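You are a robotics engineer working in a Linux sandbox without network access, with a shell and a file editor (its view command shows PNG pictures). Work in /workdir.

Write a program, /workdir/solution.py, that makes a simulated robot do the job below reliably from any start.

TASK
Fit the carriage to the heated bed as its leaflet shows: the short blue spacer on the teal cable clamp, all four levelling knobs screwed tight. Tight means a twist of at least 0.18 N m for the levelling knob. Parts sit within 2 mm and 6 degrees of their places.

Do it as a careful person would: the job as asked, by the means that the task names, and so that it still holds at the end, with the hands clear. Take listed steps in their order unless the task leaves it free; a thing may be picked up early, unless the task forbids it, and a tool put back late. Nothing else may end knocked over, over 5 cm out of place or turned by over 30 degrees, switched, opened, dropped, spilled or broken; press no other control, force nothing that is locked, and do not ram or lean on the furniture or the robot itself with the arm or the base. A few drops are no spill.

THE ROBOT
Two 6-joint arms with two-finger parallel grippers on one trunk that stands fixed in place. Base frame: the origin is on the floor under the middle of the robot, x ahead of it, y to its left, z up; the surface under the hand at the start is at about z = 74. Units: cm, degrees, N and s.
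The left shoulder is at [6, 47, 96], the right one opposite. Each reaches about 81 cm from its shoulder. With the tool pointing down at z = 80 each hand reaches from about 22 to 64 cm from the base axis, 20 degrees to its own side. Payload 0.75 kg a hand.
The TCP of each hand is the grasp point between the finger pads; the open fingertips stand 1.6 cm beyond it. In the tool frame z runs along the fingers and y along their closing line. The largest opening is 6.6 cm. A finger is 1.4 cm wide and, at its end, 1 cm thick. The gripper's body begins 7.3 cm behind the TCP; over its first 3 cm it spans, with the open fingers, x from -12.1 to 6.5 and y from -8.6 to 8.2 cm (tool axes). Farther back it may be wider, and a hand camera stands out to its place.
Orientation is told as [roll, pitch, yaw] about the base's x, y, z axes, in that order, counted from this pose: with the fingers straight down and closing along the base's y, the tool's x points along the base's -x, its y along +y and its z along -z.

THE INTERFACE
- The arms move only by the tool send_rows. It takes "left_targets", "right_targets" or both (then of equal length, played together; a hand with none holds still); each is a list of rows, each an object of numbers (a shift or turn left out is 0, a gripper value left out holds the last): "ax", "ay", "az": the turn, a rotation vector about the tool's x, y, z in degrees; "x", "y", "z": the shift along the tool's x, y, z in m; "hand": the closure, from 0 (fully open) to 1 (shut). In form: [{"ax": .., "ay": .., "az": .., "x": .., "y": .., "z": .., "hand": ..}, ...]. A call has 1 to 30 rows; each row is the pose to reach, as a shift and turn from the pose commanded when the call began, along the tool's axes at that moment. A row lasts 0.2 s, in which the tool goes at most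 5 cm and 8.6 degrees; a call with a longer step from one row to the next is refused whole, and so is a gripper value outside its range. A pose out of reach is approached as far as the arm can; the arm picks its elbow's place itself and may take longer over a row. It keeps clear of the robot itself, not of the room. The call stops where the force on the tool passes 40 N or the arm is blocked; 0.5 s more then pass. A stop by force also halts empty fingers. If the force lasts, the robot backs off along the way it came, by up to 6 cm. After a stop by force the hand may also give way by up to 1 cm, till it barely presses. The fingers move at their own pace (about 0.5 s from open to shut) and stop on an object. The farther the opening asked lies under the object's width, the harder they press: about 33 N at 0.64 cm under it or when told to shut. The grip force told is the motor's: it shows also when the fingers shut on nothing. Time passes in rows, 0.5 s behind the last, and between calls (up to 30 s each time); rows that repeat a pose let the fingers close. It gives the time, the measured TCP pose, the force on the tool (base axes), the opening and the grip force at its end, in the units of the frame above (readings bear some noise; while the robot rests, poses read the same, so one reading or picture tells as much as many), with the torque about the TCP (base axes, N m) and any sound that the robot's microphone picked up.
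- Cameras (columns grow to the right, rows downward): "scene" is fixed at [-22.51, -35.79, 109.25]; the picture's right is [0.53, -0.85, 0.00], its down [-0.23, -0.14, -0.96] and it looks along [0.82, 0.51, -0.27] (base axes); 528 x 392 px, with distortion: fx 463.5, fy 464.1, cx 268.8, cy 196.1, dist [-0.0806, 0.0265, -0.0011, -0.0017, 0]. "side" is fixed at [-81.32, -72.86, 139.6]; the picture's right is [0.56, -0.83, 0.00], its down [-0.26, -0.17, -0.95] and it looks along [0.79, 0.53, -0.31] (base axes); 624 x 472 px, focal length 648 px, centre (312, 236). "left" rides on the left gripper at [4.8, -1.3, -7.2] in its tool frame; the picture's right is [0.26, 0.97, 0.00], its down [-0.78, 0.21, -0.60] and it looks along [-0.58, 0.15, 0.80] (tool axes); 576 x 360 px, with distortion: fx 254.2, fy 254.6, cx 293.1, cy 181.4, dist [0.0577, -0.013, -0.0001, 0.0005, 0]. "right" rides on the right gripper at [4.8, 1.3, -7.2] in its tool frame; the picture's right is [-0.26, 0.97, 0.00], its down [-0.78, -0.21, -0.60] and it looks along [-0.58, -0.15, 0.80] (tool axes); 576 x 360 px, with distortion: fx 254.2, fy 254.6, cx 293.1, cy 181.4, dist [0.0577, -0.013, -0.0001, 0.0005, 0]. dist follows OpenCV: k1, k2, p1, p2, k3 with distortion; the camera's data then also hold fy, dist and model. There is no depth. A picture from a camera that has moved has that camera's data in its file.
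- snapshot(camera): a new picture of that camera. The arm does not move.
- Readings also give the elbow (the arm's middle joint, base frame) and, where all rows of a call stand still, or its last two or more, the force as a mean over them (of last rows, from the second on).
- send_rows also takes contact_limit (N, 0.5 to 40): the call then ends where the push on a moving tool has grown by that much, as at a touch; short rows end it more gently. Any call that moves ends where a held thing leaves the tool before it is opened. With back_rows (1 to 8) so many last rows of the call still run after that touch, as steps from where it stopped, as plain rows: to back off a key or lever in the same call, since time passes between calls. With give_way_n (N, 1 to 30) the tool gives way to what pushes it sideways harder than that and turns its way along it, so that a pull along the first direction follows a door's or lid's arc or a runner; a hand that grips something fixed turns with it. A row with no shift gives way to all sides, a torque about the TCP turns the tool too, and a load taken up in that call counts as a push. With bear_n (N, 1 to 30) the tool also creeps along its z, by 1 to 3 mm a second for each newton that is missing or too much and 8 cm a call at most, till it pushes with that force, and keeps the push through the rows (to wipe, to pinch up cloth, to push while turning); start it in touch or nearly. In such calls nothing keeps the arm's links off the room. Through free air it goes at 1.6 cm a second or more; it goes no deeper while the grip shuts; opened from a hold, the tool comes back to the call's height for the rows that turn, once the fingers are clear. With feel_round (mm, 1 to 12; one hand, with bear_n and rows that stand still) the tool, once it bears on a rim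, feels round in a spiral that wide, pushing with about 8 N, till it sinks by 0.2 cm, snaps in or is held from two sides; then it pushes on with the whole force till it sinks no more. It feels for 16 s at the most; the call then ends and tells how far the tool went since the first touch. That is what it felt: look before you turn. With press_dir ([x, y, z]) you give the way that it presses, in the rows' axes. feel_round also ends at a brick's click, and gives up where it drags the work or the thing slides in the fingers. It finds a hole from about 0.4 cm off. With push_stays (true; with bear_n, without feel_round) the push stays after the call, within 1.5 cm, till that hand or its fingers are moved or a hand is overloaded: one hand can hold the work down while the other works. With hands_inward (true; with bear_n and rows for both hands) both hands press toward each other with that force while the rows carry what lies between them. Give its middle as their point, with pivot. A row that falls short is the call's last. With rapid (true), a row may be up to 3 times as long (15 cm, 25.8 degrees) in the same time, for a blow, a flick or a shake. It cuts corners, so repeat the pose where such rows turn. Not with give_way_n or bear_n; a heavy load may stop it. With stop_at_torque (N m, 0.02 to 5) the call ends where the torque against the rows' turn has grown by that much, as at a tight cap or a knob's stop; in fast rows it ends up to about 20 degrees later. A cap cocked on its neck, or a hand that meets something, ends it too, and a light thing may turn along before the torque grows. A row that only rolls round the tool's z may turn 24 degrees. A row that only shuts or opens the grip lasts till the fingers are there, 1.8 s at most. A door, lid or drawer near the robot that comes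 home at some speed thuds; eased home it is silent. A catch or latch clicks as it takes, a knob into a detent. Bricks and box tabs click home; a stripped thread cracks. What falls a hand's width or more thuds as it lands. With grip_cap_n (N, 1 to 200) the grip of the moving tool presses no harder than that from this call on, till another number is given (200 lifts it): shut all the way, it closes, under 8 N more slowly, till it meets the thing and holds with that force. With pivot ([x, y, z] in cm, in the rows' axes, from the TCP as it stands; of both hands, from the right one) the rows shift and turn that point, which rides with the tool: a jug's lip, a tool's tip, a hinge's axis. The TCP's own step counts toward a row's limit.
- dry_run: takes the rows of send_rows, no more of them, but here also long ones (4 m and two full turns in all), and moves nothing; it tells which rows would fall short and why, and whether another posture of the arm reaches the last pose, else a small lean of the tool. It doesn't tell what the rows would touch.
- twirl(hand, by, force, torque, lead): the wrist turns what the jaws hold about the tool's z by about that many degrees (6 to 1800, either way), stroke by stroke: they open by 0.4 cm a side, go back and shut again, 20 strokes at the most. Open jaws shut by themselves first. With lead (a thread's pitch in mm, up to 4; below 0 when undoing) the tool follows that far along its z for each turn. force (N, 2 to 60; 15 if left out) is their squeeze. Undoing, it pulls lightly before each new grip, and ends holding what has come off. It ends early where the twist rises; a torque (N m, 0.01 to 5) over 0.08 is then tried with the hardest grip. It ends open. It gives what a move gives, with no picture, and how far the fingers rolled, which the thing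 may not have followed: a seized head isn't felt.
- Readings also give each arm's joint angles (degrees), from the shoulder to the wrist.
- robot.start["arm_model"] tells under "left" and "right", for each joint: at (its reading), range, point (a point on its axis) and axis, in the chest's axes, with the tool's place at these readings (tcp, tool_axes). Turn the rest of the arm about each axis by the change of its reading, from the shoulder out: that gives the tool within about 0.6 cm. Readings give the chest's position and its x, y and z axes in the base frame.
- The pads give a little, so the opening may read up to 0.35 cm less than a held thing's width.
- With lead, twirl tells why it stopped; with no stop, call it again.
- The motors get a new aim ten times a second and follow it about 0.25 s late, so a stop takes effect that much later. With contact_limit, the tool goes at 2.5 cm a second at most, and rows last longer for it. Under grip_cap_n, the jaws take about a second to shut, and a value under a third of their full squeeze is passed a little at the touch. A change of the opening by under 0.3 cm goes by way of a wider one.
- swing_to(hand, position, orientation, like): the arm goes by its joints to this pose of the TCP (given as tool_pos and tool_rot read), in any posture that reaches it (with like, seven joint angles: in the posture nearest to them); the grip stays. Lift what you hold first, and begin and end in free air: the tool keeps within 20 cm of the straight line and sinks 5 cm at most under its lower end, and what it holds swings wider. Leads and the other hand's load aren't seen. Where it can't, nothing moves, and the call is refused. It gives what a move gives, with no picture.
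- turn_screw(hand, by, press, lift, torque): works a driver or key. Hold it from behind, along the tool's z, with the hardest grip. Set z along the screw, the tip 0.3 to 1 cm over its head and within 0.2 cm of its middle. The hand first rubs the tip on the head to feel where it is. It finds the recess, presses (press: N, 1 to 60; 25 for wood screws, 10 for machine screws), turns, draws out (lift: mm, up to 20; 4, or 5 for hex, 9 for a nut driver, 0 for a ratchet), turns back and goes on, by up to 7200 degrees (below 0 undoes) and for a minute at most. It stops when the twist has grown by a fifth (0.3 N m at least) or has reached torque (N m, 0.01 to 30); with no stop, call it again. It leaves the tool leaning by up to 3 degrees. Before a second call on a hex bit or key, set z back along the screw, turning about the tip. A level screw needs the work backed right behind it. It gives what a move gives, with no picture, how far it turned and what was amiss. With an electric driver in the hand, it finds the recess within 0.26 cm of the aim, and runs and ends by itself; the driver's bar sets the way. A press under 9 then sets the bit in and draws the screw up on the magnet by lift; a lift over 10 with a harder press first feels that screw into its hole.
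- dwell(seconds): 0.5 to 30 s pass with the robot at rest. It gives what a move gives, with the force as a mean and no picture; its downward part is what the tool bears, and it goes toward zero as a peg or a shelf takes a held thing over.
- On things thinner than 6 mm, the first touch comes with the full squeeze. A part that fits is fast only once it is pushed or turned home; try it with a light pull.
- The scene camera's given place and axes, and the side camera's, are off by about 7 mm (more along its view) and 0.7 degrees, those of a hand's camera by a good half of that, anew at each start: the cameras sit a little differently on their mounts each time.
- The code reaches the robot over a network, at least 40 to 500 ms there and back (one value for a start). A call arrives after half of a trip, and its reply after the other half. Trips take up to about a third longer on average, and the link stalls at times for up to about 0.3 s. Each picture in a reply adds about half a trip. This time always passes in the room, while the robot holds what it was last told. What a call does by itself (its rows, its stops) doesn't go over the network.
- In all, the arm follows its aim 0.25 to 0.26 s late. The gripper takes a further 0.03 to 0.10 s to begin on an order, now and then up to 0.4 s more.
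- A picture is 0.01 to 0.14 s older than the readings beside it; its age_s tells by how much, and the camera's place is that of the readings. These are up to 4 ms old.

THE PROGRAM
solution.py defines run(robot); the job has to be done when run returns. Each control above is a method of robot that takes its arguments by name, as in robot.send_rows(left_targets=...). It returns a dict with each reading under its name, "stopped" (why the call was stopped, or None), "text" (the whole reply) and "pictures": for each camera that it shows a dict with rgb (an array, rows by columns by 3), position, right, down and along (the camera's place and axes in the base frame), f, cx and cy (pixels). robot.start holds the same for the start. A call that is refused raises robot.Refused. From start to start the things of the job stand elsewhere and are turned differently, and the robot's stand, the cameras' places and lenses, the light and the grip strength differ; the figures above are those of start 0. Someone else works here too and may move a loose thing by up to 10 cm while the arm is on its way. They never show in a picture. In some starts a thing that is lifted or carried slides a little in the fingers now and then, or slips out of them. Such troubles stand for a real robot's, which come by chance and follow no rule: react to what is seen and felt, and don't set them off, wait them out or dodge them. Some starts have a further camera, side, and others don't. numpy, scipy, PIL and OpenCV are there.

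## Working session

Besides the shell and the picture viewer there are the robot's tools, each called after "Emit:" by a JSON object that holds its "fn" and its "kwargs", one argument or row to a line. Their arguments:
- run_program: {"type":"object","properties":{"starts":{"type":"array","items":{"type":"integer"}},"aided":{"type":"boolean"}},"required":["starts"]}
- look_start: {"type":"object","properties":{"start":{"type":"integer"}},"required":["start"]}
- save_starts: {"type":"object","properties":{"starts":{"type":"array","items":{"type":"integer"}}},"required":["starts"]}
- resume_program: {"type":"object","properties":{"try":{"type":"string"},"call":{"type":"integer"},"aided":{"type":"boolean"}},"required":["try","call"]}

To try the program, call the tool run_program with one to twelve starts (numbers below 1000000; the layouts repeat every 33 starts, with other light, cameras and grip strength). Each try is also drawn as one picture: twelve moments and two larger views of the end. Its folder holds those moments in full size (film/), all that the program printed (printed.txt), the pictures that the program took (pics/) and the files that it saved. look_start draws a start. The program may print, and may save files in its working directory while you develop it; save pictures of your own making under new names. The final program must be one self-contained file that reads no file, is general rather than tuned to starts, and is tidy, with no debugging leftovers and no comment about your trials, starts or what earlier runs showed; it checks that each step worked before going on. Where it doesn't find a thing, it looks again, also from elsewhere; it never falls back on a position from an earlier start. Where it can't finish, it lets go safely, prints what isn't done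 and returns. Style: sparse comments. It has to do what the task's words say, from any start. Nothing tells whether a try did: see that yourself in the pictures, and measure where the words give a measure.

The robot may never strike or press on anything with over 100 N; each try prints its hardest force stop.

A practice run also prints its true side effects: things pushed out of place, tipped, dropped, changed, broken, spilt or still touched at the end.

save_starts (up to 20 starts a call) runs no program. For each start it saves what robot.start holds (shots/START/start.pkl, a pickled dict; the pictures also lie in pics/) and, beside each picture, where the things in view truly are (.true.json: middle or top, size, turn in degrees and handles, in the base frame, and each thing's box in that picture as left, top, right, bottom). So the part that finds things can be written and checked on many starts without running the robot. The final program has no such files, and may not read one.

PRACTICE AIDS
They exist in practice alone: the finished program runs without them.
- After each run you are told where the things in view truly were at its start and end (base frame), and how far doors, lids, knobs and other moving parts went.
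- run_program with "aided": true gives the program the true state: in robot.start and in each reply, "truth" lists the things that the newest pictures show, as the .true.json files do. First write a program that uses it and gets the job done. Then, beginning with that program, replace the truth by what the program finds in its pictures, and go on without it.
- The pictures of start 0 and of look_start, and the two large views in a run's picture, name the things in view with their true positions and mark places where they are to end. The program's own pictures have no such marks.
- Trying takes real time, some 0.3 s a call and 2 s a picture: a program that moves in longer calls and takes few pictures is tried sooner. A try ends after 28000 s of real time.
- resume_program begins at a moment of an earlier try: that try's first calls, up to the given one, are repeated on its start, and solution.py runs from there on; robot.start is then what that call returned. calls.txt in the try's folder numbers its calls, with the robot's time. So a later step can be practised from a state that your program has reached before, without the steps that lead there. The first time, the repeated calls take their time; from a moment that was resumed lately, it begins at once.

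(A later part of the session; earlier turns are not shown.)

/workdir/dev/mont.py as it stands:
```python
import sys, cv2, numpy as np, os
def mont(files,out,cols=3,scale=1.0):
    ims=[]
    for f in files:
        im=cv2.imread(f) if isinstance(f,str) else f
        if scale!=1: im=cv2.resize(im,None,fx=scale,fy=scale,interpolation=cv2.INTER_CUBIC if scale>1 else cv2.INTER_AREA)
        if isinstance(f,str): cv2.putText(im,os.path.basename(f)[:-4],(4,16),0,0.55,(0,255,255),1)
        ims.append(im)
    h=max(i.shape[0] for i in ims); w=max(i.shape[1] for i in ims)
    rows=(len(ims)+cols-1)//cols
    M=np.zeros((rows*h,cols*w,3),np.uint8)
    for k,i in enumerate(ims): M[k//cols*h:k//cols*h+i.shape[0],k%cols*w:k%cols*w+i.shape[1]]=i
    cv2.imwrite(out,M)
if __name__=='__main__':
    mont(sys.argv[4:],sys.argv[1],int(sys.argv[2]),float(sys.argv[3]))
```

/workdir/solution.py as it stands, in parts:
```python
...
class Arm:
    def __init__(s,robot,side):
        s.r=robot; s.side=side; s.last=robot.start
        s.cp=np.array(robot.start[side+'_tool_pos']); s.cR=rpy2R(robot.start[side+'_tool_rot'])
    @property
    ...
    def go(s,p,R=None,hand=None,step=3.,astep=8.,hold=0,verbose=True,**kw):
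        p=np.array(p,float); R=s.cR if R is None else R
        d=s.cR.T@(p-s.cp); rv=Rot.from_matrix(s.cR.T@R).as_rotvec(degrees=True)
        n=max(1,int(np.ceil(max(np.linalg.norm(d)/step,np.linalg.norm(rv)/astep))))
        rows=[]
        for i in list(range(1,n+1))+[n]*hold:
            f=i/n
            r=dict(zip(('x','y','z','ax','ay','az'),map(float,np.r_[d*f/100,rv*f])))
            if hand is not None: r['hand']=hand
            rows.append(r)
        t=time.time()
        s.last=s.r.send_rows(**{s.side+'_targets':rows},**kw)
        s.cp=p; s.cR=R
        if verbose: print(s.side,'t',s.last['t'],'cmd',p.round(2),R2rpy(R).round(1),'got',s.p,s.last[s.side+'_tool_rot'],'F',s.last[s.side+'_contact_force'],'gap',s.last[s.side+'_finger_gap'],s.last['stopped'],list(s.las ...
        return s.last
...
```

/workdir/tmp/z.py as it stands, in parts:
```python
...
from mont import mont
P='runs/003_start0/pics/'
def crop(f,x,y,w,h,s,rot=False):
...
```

View /workdir/tmp/m.png

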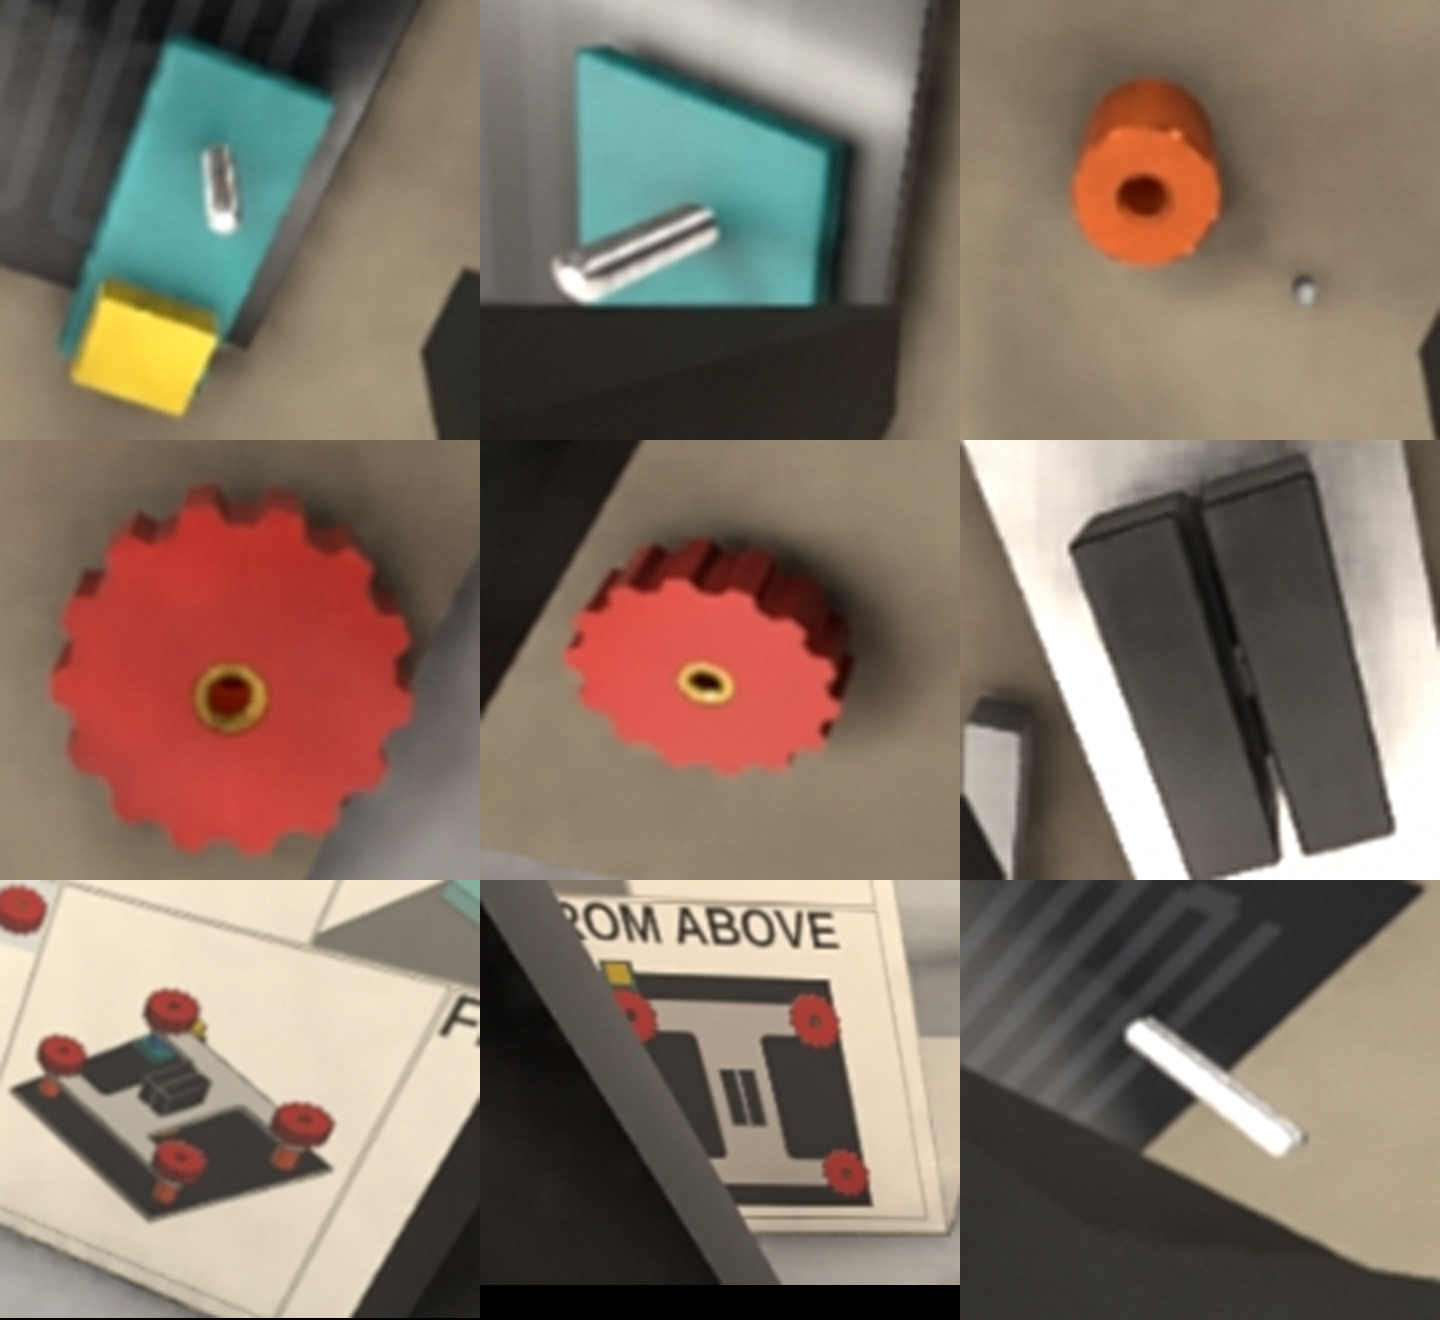

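```bash
cd /workdir; cat > dev/lib0.py <<'E'
import numpy as np, cv2, time, pickle
from scipy.spatial.transform import Rotation as Rot
np.set_printoptions(suppress=True,precision=2,linewidth=200)
R0=np.diag([-1.,1.,-1.])
def rpy2R(r): return Rot.from_euler('xyz',r,degrees=True).as_matrix()@R0
def R2rpy(R): return Rot.from_matrix(R@R0).as_euler('xyz',degrees=True)
class Log:
    def __init__(s,robot):
        s.r=robot; s.start=robot.start; s.Refused=robot.Refused; s.f=open('log.pkl','wb'); s.put('start',{},robot.start)
    def put(s,n,kw,r):
        pickle.dump((n,kw,r),s.f); s.f.flush()
    def __getattr__(s,n):
        def f(**kw):
            r=getattr(s.r,n)(**kw); s.put(n,kw,r); return r
        return f
class Arm:
    def __init__(s,robot,side):
        s.r=robot; s.side=side; s.last=robot.start
        s.cp=np.array(robot.start[side+'_tool_pos']); s.cR=rpy2R(robot.start[side+'_tool_rot'])
    @property
    def p(s): return np.array(s.last[s.side+'_tool_pos'])
    @property
    def R(s): return rpy2R(s.last[s.side+'_tool_rot'])
    def show(s,tag=''):
        l=s.last; ex=[x for x in l['text'].split('\n') if not x.startswith(('left','right','chest','t:'))]
        print(tag,s.side[0],'t',l['t'],'cmd',s.cp.round(2),R2rpy(s.cR).round(1),'got',s.p,l[s.side+'_tool_rot'],'F',l[s.side+'_contact_force'],'T',l[s.side+'_wrist_torque'],'gap',l[s.side+'_finger_gap'],l[s.side+'_gripper_force'],l['stopped'] or '',ex or '')
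    def go(s,p,R=None,hand=None,step=3.,astep=8.,hold=0,verbose=True,**kw):
        p=np.array(p,float); R=s.cR if R is None else R
        d=s.cR.T@(p-s.cp); rv=Rot.from_matrix(s.cR.T@R).as_rotvec(degrees=True)
        n=max(1,int(np.ceil(max(np.linalg.norm(d)/step,np.linalg.norm(rv)/astep))))
        rows=[]
        for i in list(range(1,n+1))+[n]*hold:
            f=i/n
            r=dict(zip(('x','y','z','ax','ay','az'),map(float,np.r_[d*f/100,rv*f])))
            if hand is not None: r['hand']=hand
            rows.append(r)
        s.last=s.r.send_rows(**{s.side+'_targets':rows},**kw)
        s.cp=p; s.cR=R
        if verbose: s.show()
        return s.last
    def snap(s,cam=None):
        return s.r.snapshot(camera=cam or s.side)
E
cat dev/lib0.py > solution.py; cat >> solution.py <<'E'
def run(robot):
    robot=Log(robot)
    L=Arm(robot,'left'); Rr=Arm(robot,'right')
    V=False
    Rr.go([33,-25,100],rpy2R([0,0,0]),verbose=V)
    for p,r in [([46,8,92],[0,0,0]),([50,8,88],[0,0,0]),([52,8,90],[0,-15,0]),([50,10,90],[0,0,-40]),([47,8,90],[0,0,-90]),([46,8,90],[0,0,-45]),([47,8,90],[0,0,40]),([46,8,88],[0,0,90]),([46,8,88],[0,0,40]),
                ([40,12.5,84],[0,0,0]),([46,12,84],[0,0,0]),([46,6,83],[0,0,0]),([52,13,83],[0,0,-30]),([52,13,83],[0,0,30]),([52,13,83],[0,0,80]),([44,10,83],[0,0,80]),([44,10,88],[0,0,0])]:
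        L.go(p,rpy2R(r),hold=2,verbose=V); L.snap()
    L.go([34,30,100],rpy2R([0,0,0]),verbose=V)
    for p,r in [([40,-15,92],[0,0,0]),([45,-15,90],[0,0,0]),([43,-15,88],[0,0,40]),([43,-15,88],[0,0,80]),([43,-15,88],[0,0,30]),([43,-15,88],[0,0,-40]),([42,-15,86],[0,0,-80]),([42,-15,92],[0,0,-20]),([42,0,88],[0,0,0]),([46,-2,84],[0,0,30]),([46,-2,84],[0,0,-30]),([50,-2,88],[0,-20,0])]:
        Rr.go(p,rpy2R(r),hold=2,verbose=V); Rr.snap()
    Rr.go([33,-25,100],rpy2R([0,0,0]),verbose=V)
    L.go([40.3,12.6,84],rpy2R([0,0,0]),hold=2); L.snap()
    L.go([40.3,12.6,78.2],hold=2,step=1); L.snap()
    L.go([40.3,12.6,78.2],hand=1,hold=5); print([t for t in L.snap()['truth'] if t['name']=='heated bed'])
    L.go([39.3,12.6,78.2],step=.3,hold=2); print([t for t in L.snap()['truth'] if t['name']=='heated bed'])
    L.go([38.3,12.6,78.2],step=.3,hold=2); print([t for t in L.snap()['truth'] if t['name']=='heated bed'])
    L.go([38.3,12.6,78.2],hand=0,hold=4)
    L.go([38.3,12.6,88.2])
E
```

```text
(no output)
```

Emit:
{"fn": "run_program", "kwargs": {
  "starts": [0],
  "aided": true
}}

```text
start 0: the program ran to its end; ended at 115 s after 73 calls; force stops 0; side effects: none; picture: runs/004_start0/film.png
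truly, at the start (base frame, cm): tall spacer middle [64.5, 18.8, 75.7], turned 18.0 degrees; tall spacer middle [59.0, 7.3, 75.7], turned 90.0 degrees; tall spacer middle [52.0, 18.9, 75.7], turned 91.0 degrees; short spacer middle [55.0, 29.6, 75.4], turned -34.0 degrees; bed carriage middle [40.6, -15.4, 76.7], turned 117.0 degrees; levelling knob middle [48.8, 38.3, 75.5], turned 53.0 degrees; levelling knob middle [57.0, 35.1, 75.5], turned -138.0 degrees; levelling knob middle [70.0, 32.5, 74.8], turned -86.0 degrees; levelling knob middle [36.2, 35.1, 75.5], turned -125.0 degrees; heated bed middle [46.9, 5.5, 76.5], turned -90.0 degrees; heated bed kit board middle [49.0, 5.5, 74.9], turned -90.0 degrees
truly, at the end (base frame, cm): tall spacer middle [64.5, 18.8, 75.7], turned 18.0 degrees; tall spacer middle [59.0, 7.3, 75.7], turned 90.0 degrees; tall spacer middle [52.0, 18.9, 75.7], turned 91.0 degrees; short spacer middle [55.0, 29.6, 75.4], turned -34.0 degrees; bed carriage middle [40.6, -15.4, 76.7], turned 117.0 degrees; levelling knob middle [48.8, 38.3, 75.5], turned 53.0 degrees; levelling knob middle [57.0, 35.1, 75.5], turned -138.0 degrees; levelling knob middle [70.0, 32.5, 74.8], turned -86.0 degrees; levelling knob middle [36.2, 35.1, 75.5], turned -125.0 degrees; heated bed middle [46.3, 5.6, 76.5], turned -90.0 degrees; heated bed kit board middle [49.0, 5.5, 74.9], turned -90.0 degrees
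 l t 98.9 cmd [40.3 12.6 84. ] [0. 0. 0.] got [40.17 12.82 84.28] [0.2, 0.3, 0.0] F [-6.0, 6.2, 1.4] T [0.15, 0.18, 0.0] gap 6.6 0.2  
 l t 102.0 cmd [40.3 12.6 78.2] [0. 0. 0.] got [40.56 12.43 78.84] [-0.2, -0.3, 0.0] F [1.9, -0.7, 2.4] T [0.11, 0.21, 0.03] gap 6.6 0.0  
 l t 105.0 cmd [40.3 12.6 78.2] [0. 0. 0.] got [40.61 12.58 78.81] [0.0, -0.4, -0.1] F [-2.9, 1.5, 5.9] T [0.16, -0.09, -0.04] gap 0.31 32.7  
[{'name': 'heated bed', 'centre': [47.0, 5.4, 76.5], 'size': [18.0, 18.8, 3.4], 'yaw': -90.0, 'tilt': 0, 'foot_top_z': [74.8, 78.1]}]
 l t 107.6 cmd [39.3 12.6 78.2] [0. 0. 0.] got [40.54 12.57 78.8 ] [-0.7, -1.4, 0.7] F [15.1, -9.3, 5.5] T [0.2, 0.28, 0.1] gap 0.31 33.1  
[{'name': 'heated bed', 'centre': [46.9, 5.4, 76.5], 'size': [18.0, 18.8, 3.4], 'yaw': -90.0, 'tilt': 0, 'foot_top_z': [74.8, 78.2]}]
 l t 110.2 cmd [38.3 12.6 78.2] [0. 0. 0.] got [39.97 12.73 78.8 ] [-0.6, -1.6, 0.7] F [17.4, -8.8, 5.5] T [0.25, 0.13, 0.06] gap 0.29 33.3  
[{'name': 'heated bed', 'centre': [46.3, 5.6, 76.5], 'size': [18.0, 18.8, 3.4], 'yaw': -90.0, 'tilt': 0, 'foot_top_z': [74.8, 78.2]}]
 l t 113.1 cmd [38.3 12.6 78.2] [0. 0. 0.] got [38.66 12.42 78.45] [0.0, -0.4, -0.1] F [2.0, -1.3, 1.1] T [0.11, 0.11, 0.04] gap 6.59 0.0  
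 l t 114.8 cmd [38.3 12.6 88.2] [0. 0. 0.] got [38.09 12.8  86.53] [1.5, 1.0, -0.1] F [-0.6, -0.3, -5.9] T [-0.15, -0.17, -0.03] gap 6.59 0.1
```

```bash
cd /workdir; ls runs/004_start0; python3 dev/mont.py tmp/m.png 3 1 $(ls runs/004_start0/pics/*left.png | grep -v 000_ | head -15)
```

```text
calls.txt
film
film.png
log.pkl
pics
printed.txt
solution.py
```

View /workdir/tmp/m.png

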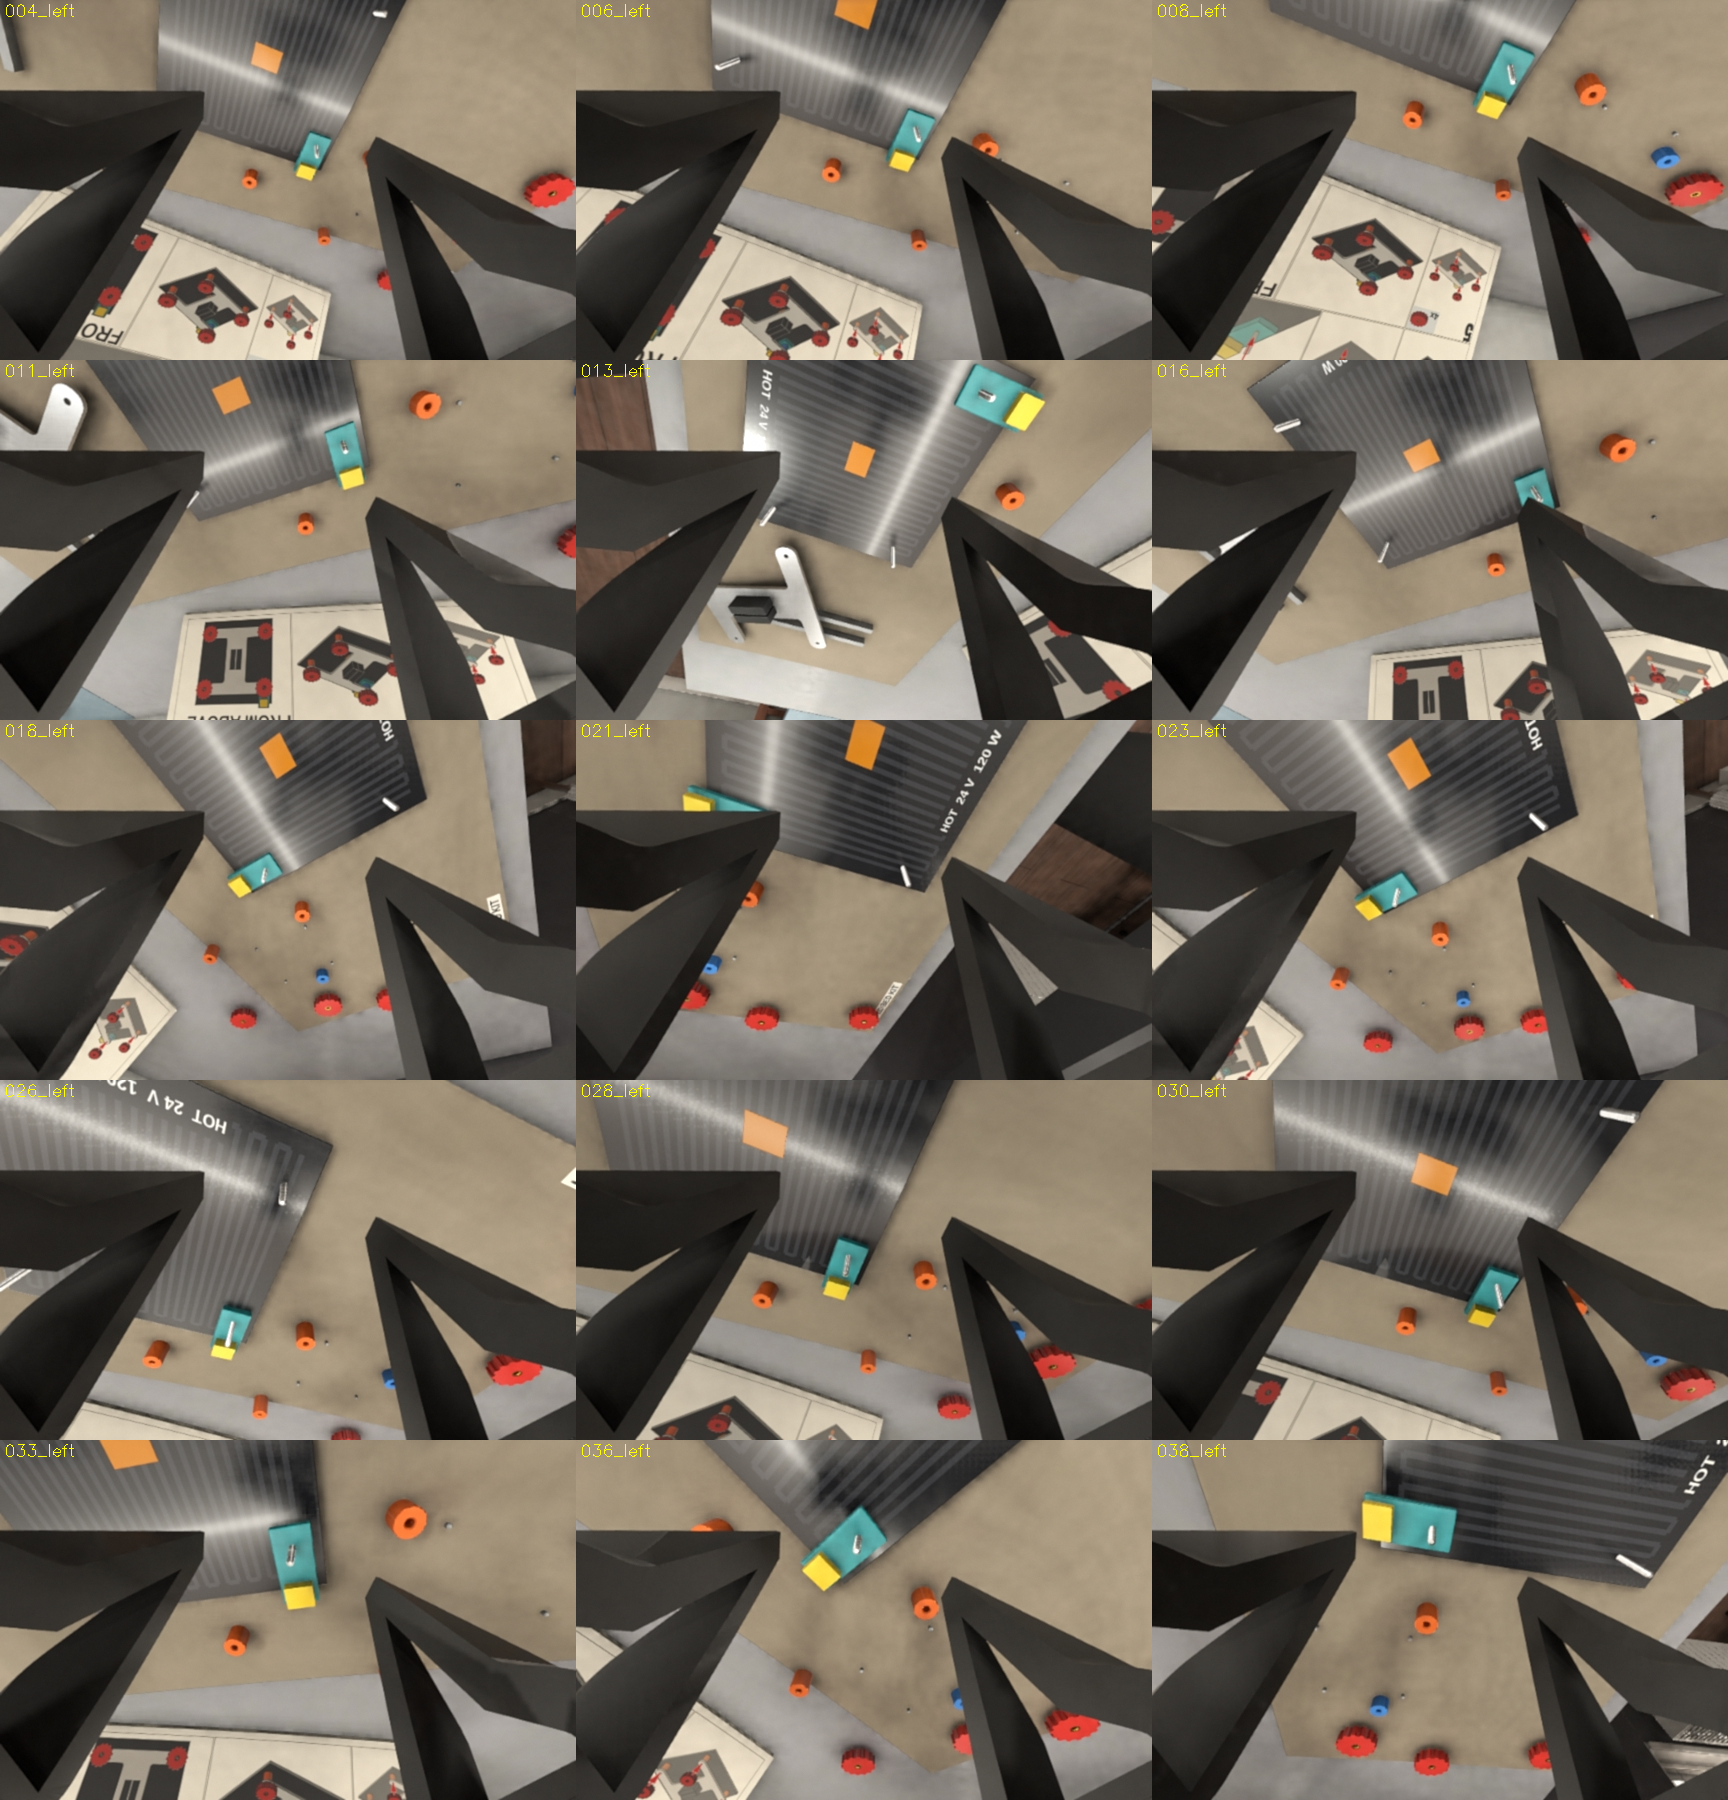

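```bash
cd /workdir; cat > dev/ana.py <<'E'
import numpy as np, cv2, pickle, sys
from scipy.spatial.transform import Rotation as Rot
np.set_printoptions(suppress=True,precision=2,linewidth=200)
sys.path.insert(0,'/workdir/dev')
from mont import mont
R0=np.diag([-1.,1.,-1.])
def rpy2R(r): return Rot.from_euler('xyz',r,degrees=True).as_matrix()@R0
def R2rpy(R): return Rot.from_matrix(R@R0).as_euler('xyz',degrees=True)
def load(run):
    out=[]
    with open(run+'/log.pkl','rb') as f:
        while True:
            try: out.append(pickle.load(f))
            except EOFError: return out
def shots(run):
    last=None; out=[]
    for i,(n,kw,r) in enumerate(load(run)):
        if 'left_tool_pos' in r: last=r
        if n=='snapshot':
            c=kw['camera']; out.append(dict(i=i,cam=c,pic=r['pictures'][c],read=last,truth=r.get('truth')))
    return out
def camT(p):
    T=np.eye(4); R=np.c_[p['right'],p['down'],p['along']]; u,_,v=np.linalg.svd(R); T[:3,:3]=u@v; T[:3,3]=p['position']; return T
def proj(p,T,X):
    Y=(np.asarray(X,float)-T[:3,3])@T[:3,:3]
    x=Y[...,0]/Y[...,2]; y=Y[...,1]/Y[...,2]; k1,k2,p1,p2,k3=p.get('dist',np.zeros(5)); r=x*x+y*y; g=1+r*(k1+r*(k2+r*k3))
    return np.stack([p['f']*(x*g+2*p1*x*y+p2*(r+2*x*x))+p['cx'],p.get('fy',p['f'])*(y*g+p1*(r+2*y*y)+2*p2*x*y)+p['cy']],-1)
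def ray(p,T,uv):
    K=np.array([[p['f'],0,p['cx']],[0,p.get('fy',p['f']),p['cy']],[0,0,1]])
    n=cv2.undistortPoints(np.asarray(uv,float).reshape(-1,1,2),K,np.asarray(p.get('dist',np.zeros(5)),float)).reshape(-1,2)
    return np.c_[n,np.ones(len(n))]@T[:3,:3].T
def hit(p,T,uv,z):
    d=ray(p,T,uv); return T[:3,3]+d*((z-T[2,3])/d[:,2])[:,None]
def bump(T,x):
    U=T.copy(); U[:3,:3]=Rot.from_rotvec(x[3:6]).as_matrix()@T[:3,:3]; U[:3,3]+=x[:3]; return U
E
cat > tmp/c.py <<'E'
import sys; sys.path.insert(0,'dev')
from ana import *
S=shots('runs/004_start0')
ims=[]
for s in S[:1]+S[4:5]+S[9:10]+S[11:12]+S[25:27]:
    p=s['pic']; T=camT(p)
    gx,gy=np.meshgrid(np.arange(34,60,0.05),np.arange(-7,19,0.05),indexing='ij')
    X=np.stack([gx,gy,np.full_like(gx,75.1)],-1)
    uv=proj(p,T,X).astype(np.float32)
    im=cv2.remap(p['rgb'][:,:,::-1],uv[...,0],uv[...,1],cv2.INTER_CUBIC)
    cv2.rectangle(im,(int((-3.5+7)*20),int((37.5-34)*20)),(int((14.5+7)*20),int((55.5-34)*20)),(0,255,0),1)
    ims.append(im)
mont(ims,'tmp/m.png',3)
E
python3 tmp/c.py
```

```text
(no output)
```

View /workdir/tmp/m.png

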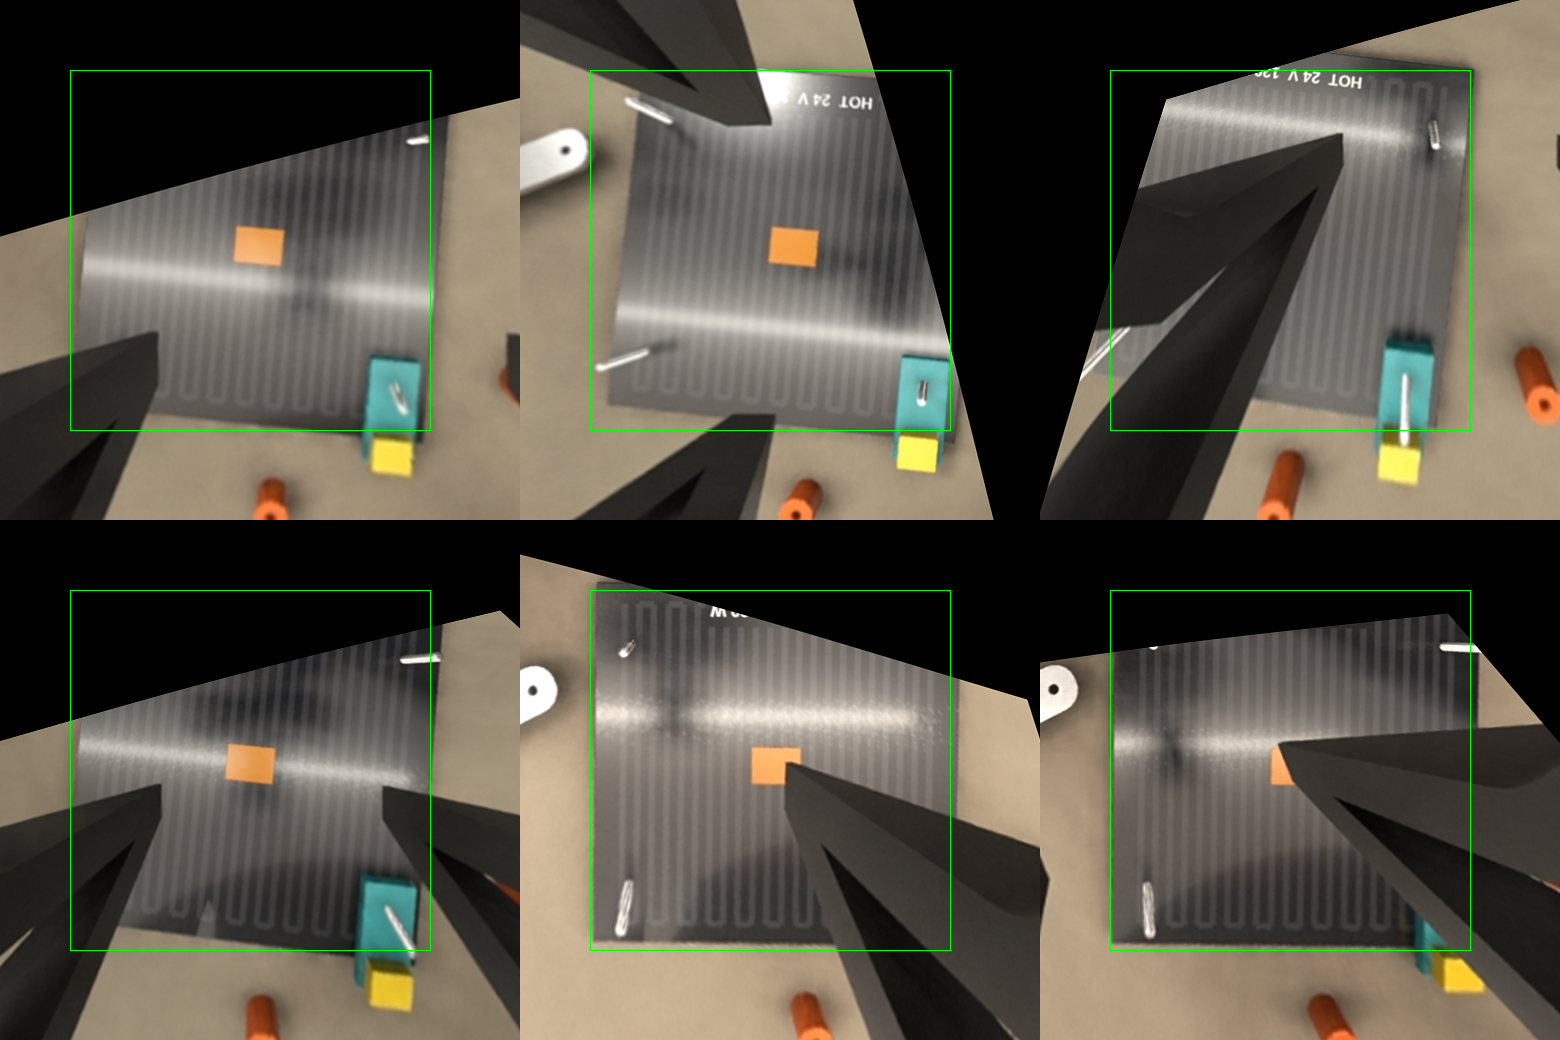

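```bash
cd /workdir; python3 dev/mont.py tmp/m.png 4 0.7 $(for s in 1 2 3 4 5 7 13 15 16 19 20 22; do echo shots/$s/pics/000_left.png shots/$s/pics/000_right.png; done); python3 - <<'E'
import pickle
for s in range(0,33,4):
    d=pickle.load(open(f'shots/{s}/start.pkl','rb'))
    print(s,[(c,p['rgb'].shape[:2],p['f'],p['cx'],p['cy'],p.get('dist',[0])[0]) for c,p in d['pictures'].items() if c!='side'])
E
```

```text
0 [('scene', (392, 528), 463.5, 268.8, 196.1, np.float64(-0.0806)), ('right', (360, 576), 254.2, 293.1, 181.4, np.float64(0.0577)), ('left', (360, 576), 254.2, 293.1, 181.4, np.float64(0.0577))]
4 [('scene', (392, 528), 485.5, 268.8, 196.1, np.float64(-0.0806)), ('right', (360, 576), 254.2, 293.1, 181.4, np.float64(0.0577)), ('left', (360, 576), 254.2, 293.1, 181.4, np.float64(0.0577))]
8 [('scene', (392, 528), 434.4, 268.8, 196.1, np.float64(-0.0806)), ('right', (360, 576), 254.2, 293.1, 181.4, np.float64(0.0577)), ('left', (360, 576), 254.2, 293.1, 181.4, np.float64(0.0577))]
12 [('scene', (392, 528), 432.8, 268.8, 196.1, np.float64(-0.0806)), ('right', (360, 576), 254.2, 293.1, 181.4, np.float64(0.0577)), ('left', (360, 576), 254.2, 293.1, 181.4, np.float64(0.0577))]
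16 [('scene', (392, 528), 471.2, 268.8, 196.1, np.float64(-0.0806)), ('right', (360, 576), 254.2, 293.1, 181.4, np.float64(0.0577)), ('left', (360, 576), 254.2, 293.1, 181.4, np.float64(0.0577))]
20 [('scene', (392, 528), 485.5, 268.8, 196.1, np.float64(-0.0806)), ('right', (360, 576), 254.2, 293.1, 181.4, np.float64(0.0577)), ('left', (360, 576), 254.2, 293.1, 181.4, np.float64(0.0577))]
24 [('scene', (392, 528), 485.5, 268.8, 196.1, np.float64(-0.0806)), ('right', (360, 576), 254.2, 293.1, 181.4, np.float64(0.0577)), ('left', (360, 576), 254.2, 293.1, 181.4, np.float64(0.0577))]
28 [('scene', (392, 528), 439.7, 268.8, 196.1, np.float64(-0.0806)), ('right', (360, 576), 254.2, 293.1, 181.4, np.float64(0.0577)), ('left', (360, 576), 254.2, 293.1, 181.4, np.float64(0.0577))]
32 [('scene', (392, 528), 476.2, 268.8, 196.1, np.float64(-0.0806)), ('right', (360, 576), 254.2, 293.1, 181.4, np.float64(0.0577)), ('left', (360, 576), 254.2, 293.1, 181.4, np.float64(0.0577))]
```

View /workdir/tmp/m.png

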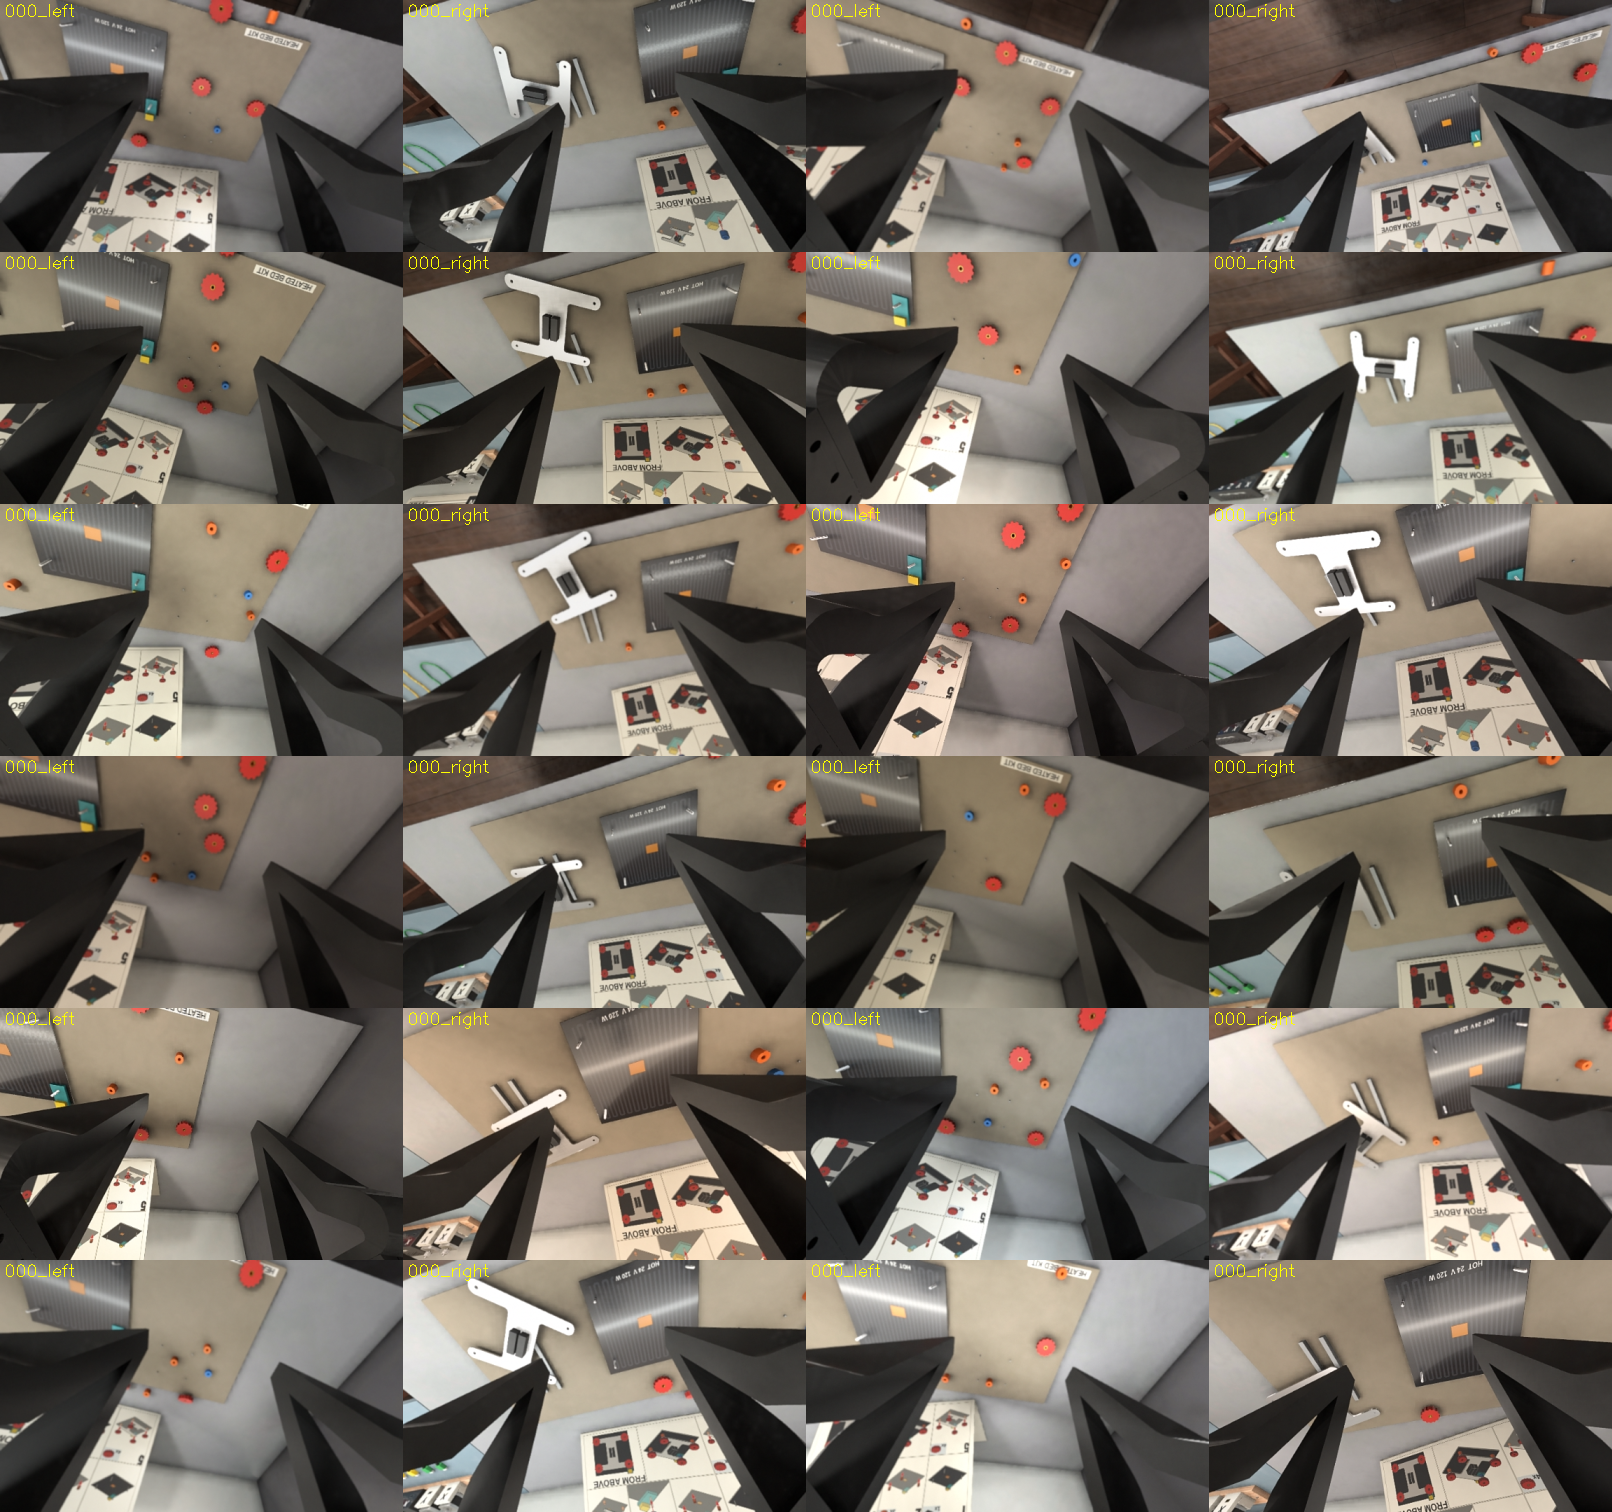

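```bash
cd /workdir; cat > tmp/c.py <<'E'
import sys; sys.path.insert(0,'dev')
from ana import *
for s in [0,1,4,16]:
    d=pickle.load(open(f'shots/{s}/start.pkl','rb'))
    for c in ['left','right']:
        Tt=np.eye(4); Tt[:3,:3]=rpy2R(d[c+'_tool_rot']); Tt[:3,3]=d[c+'_tool_pos']
        M=np.linalg.inv(Tt)@camT(d['pictures'][c])
        print(s,c,M[:3,3],M[:3,:3].T.ravel().round(3).tolist())
P='runs/003_start0/pics/'
def crop(f,x,y,w,h,s):
    im=cv2.imread(f)[y:y+h,x:x+w].astype(float)
    im=(255*(im/255)**0.5).astype(np.uint8)
    im=cv2.resize(im,None,fx=s,fy=s,interpolation=cv2.INTER_CUBIC)
    for k in range(0,w,20): cv2.putText(im,str(x+k),(k*s,10),0,0.35,(0,0,255),1); cv2.line(im,(k*s,0),(k*s,5),(0,0,255))
    for k in range(0,h,20): cv2.putText(im,str(y+k),(0,k*s+4),0,0.35,(0,0,255),1)
    return im
mont([crop(P+'026_left.png',120,70,340,160,4),crop(P+'020_left.png',120,70,340,160,4)],'tmp/m.png',1)
E
python3 tmp/c.py
```

```text
0 left [ 4.91 -1.23 -7.24] [0.255, 0.967, -0.001, -0.776, 0.204, -0.596, -0.576, 0.153, 0.803]
0 right [ 4.98  1.14 -7.34] [-0.257, 0.966, 0.0, -0.776, -0.206, -0.596, -0.576, -0.154, 0.803]
1 left [ 4.87 -1.33 -7.25] [0.255, 0.967, 0.002, -0.776, 0.206, -0.597, -0.577, 0.151, 0.802]
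1 right [ 4.73  1.16 -7.3 ] [-0.257, 0.966, 0.001, -0.775, -0.206, -0.597, -0.577, -0.154, 0.802]
4 left [ 4.69 -1.21 -7.16] [0.254, 0.967, -0.0, -0.776, 0.204, -0.597, -0.577, 0.152, 0.802]
4 right [ 4.88  1.45 -7.32] [-0.258, 0.966, 0.0, -0.776, -0.207, -0.596, -0.576, -0.154, 0.803]
16 left [ 4.63 -1.3  -7.06] [0.256, 0.967, -0.0, -0.776, 0.205, -0.597, -0.577, 0.153, 0.802]
16 right [ 4.74  1.37 -7.34] [-0.257, 0.966, 0.001, -0.776, -0.206, -0.597, -0.576, -0.154, 0.803]
```

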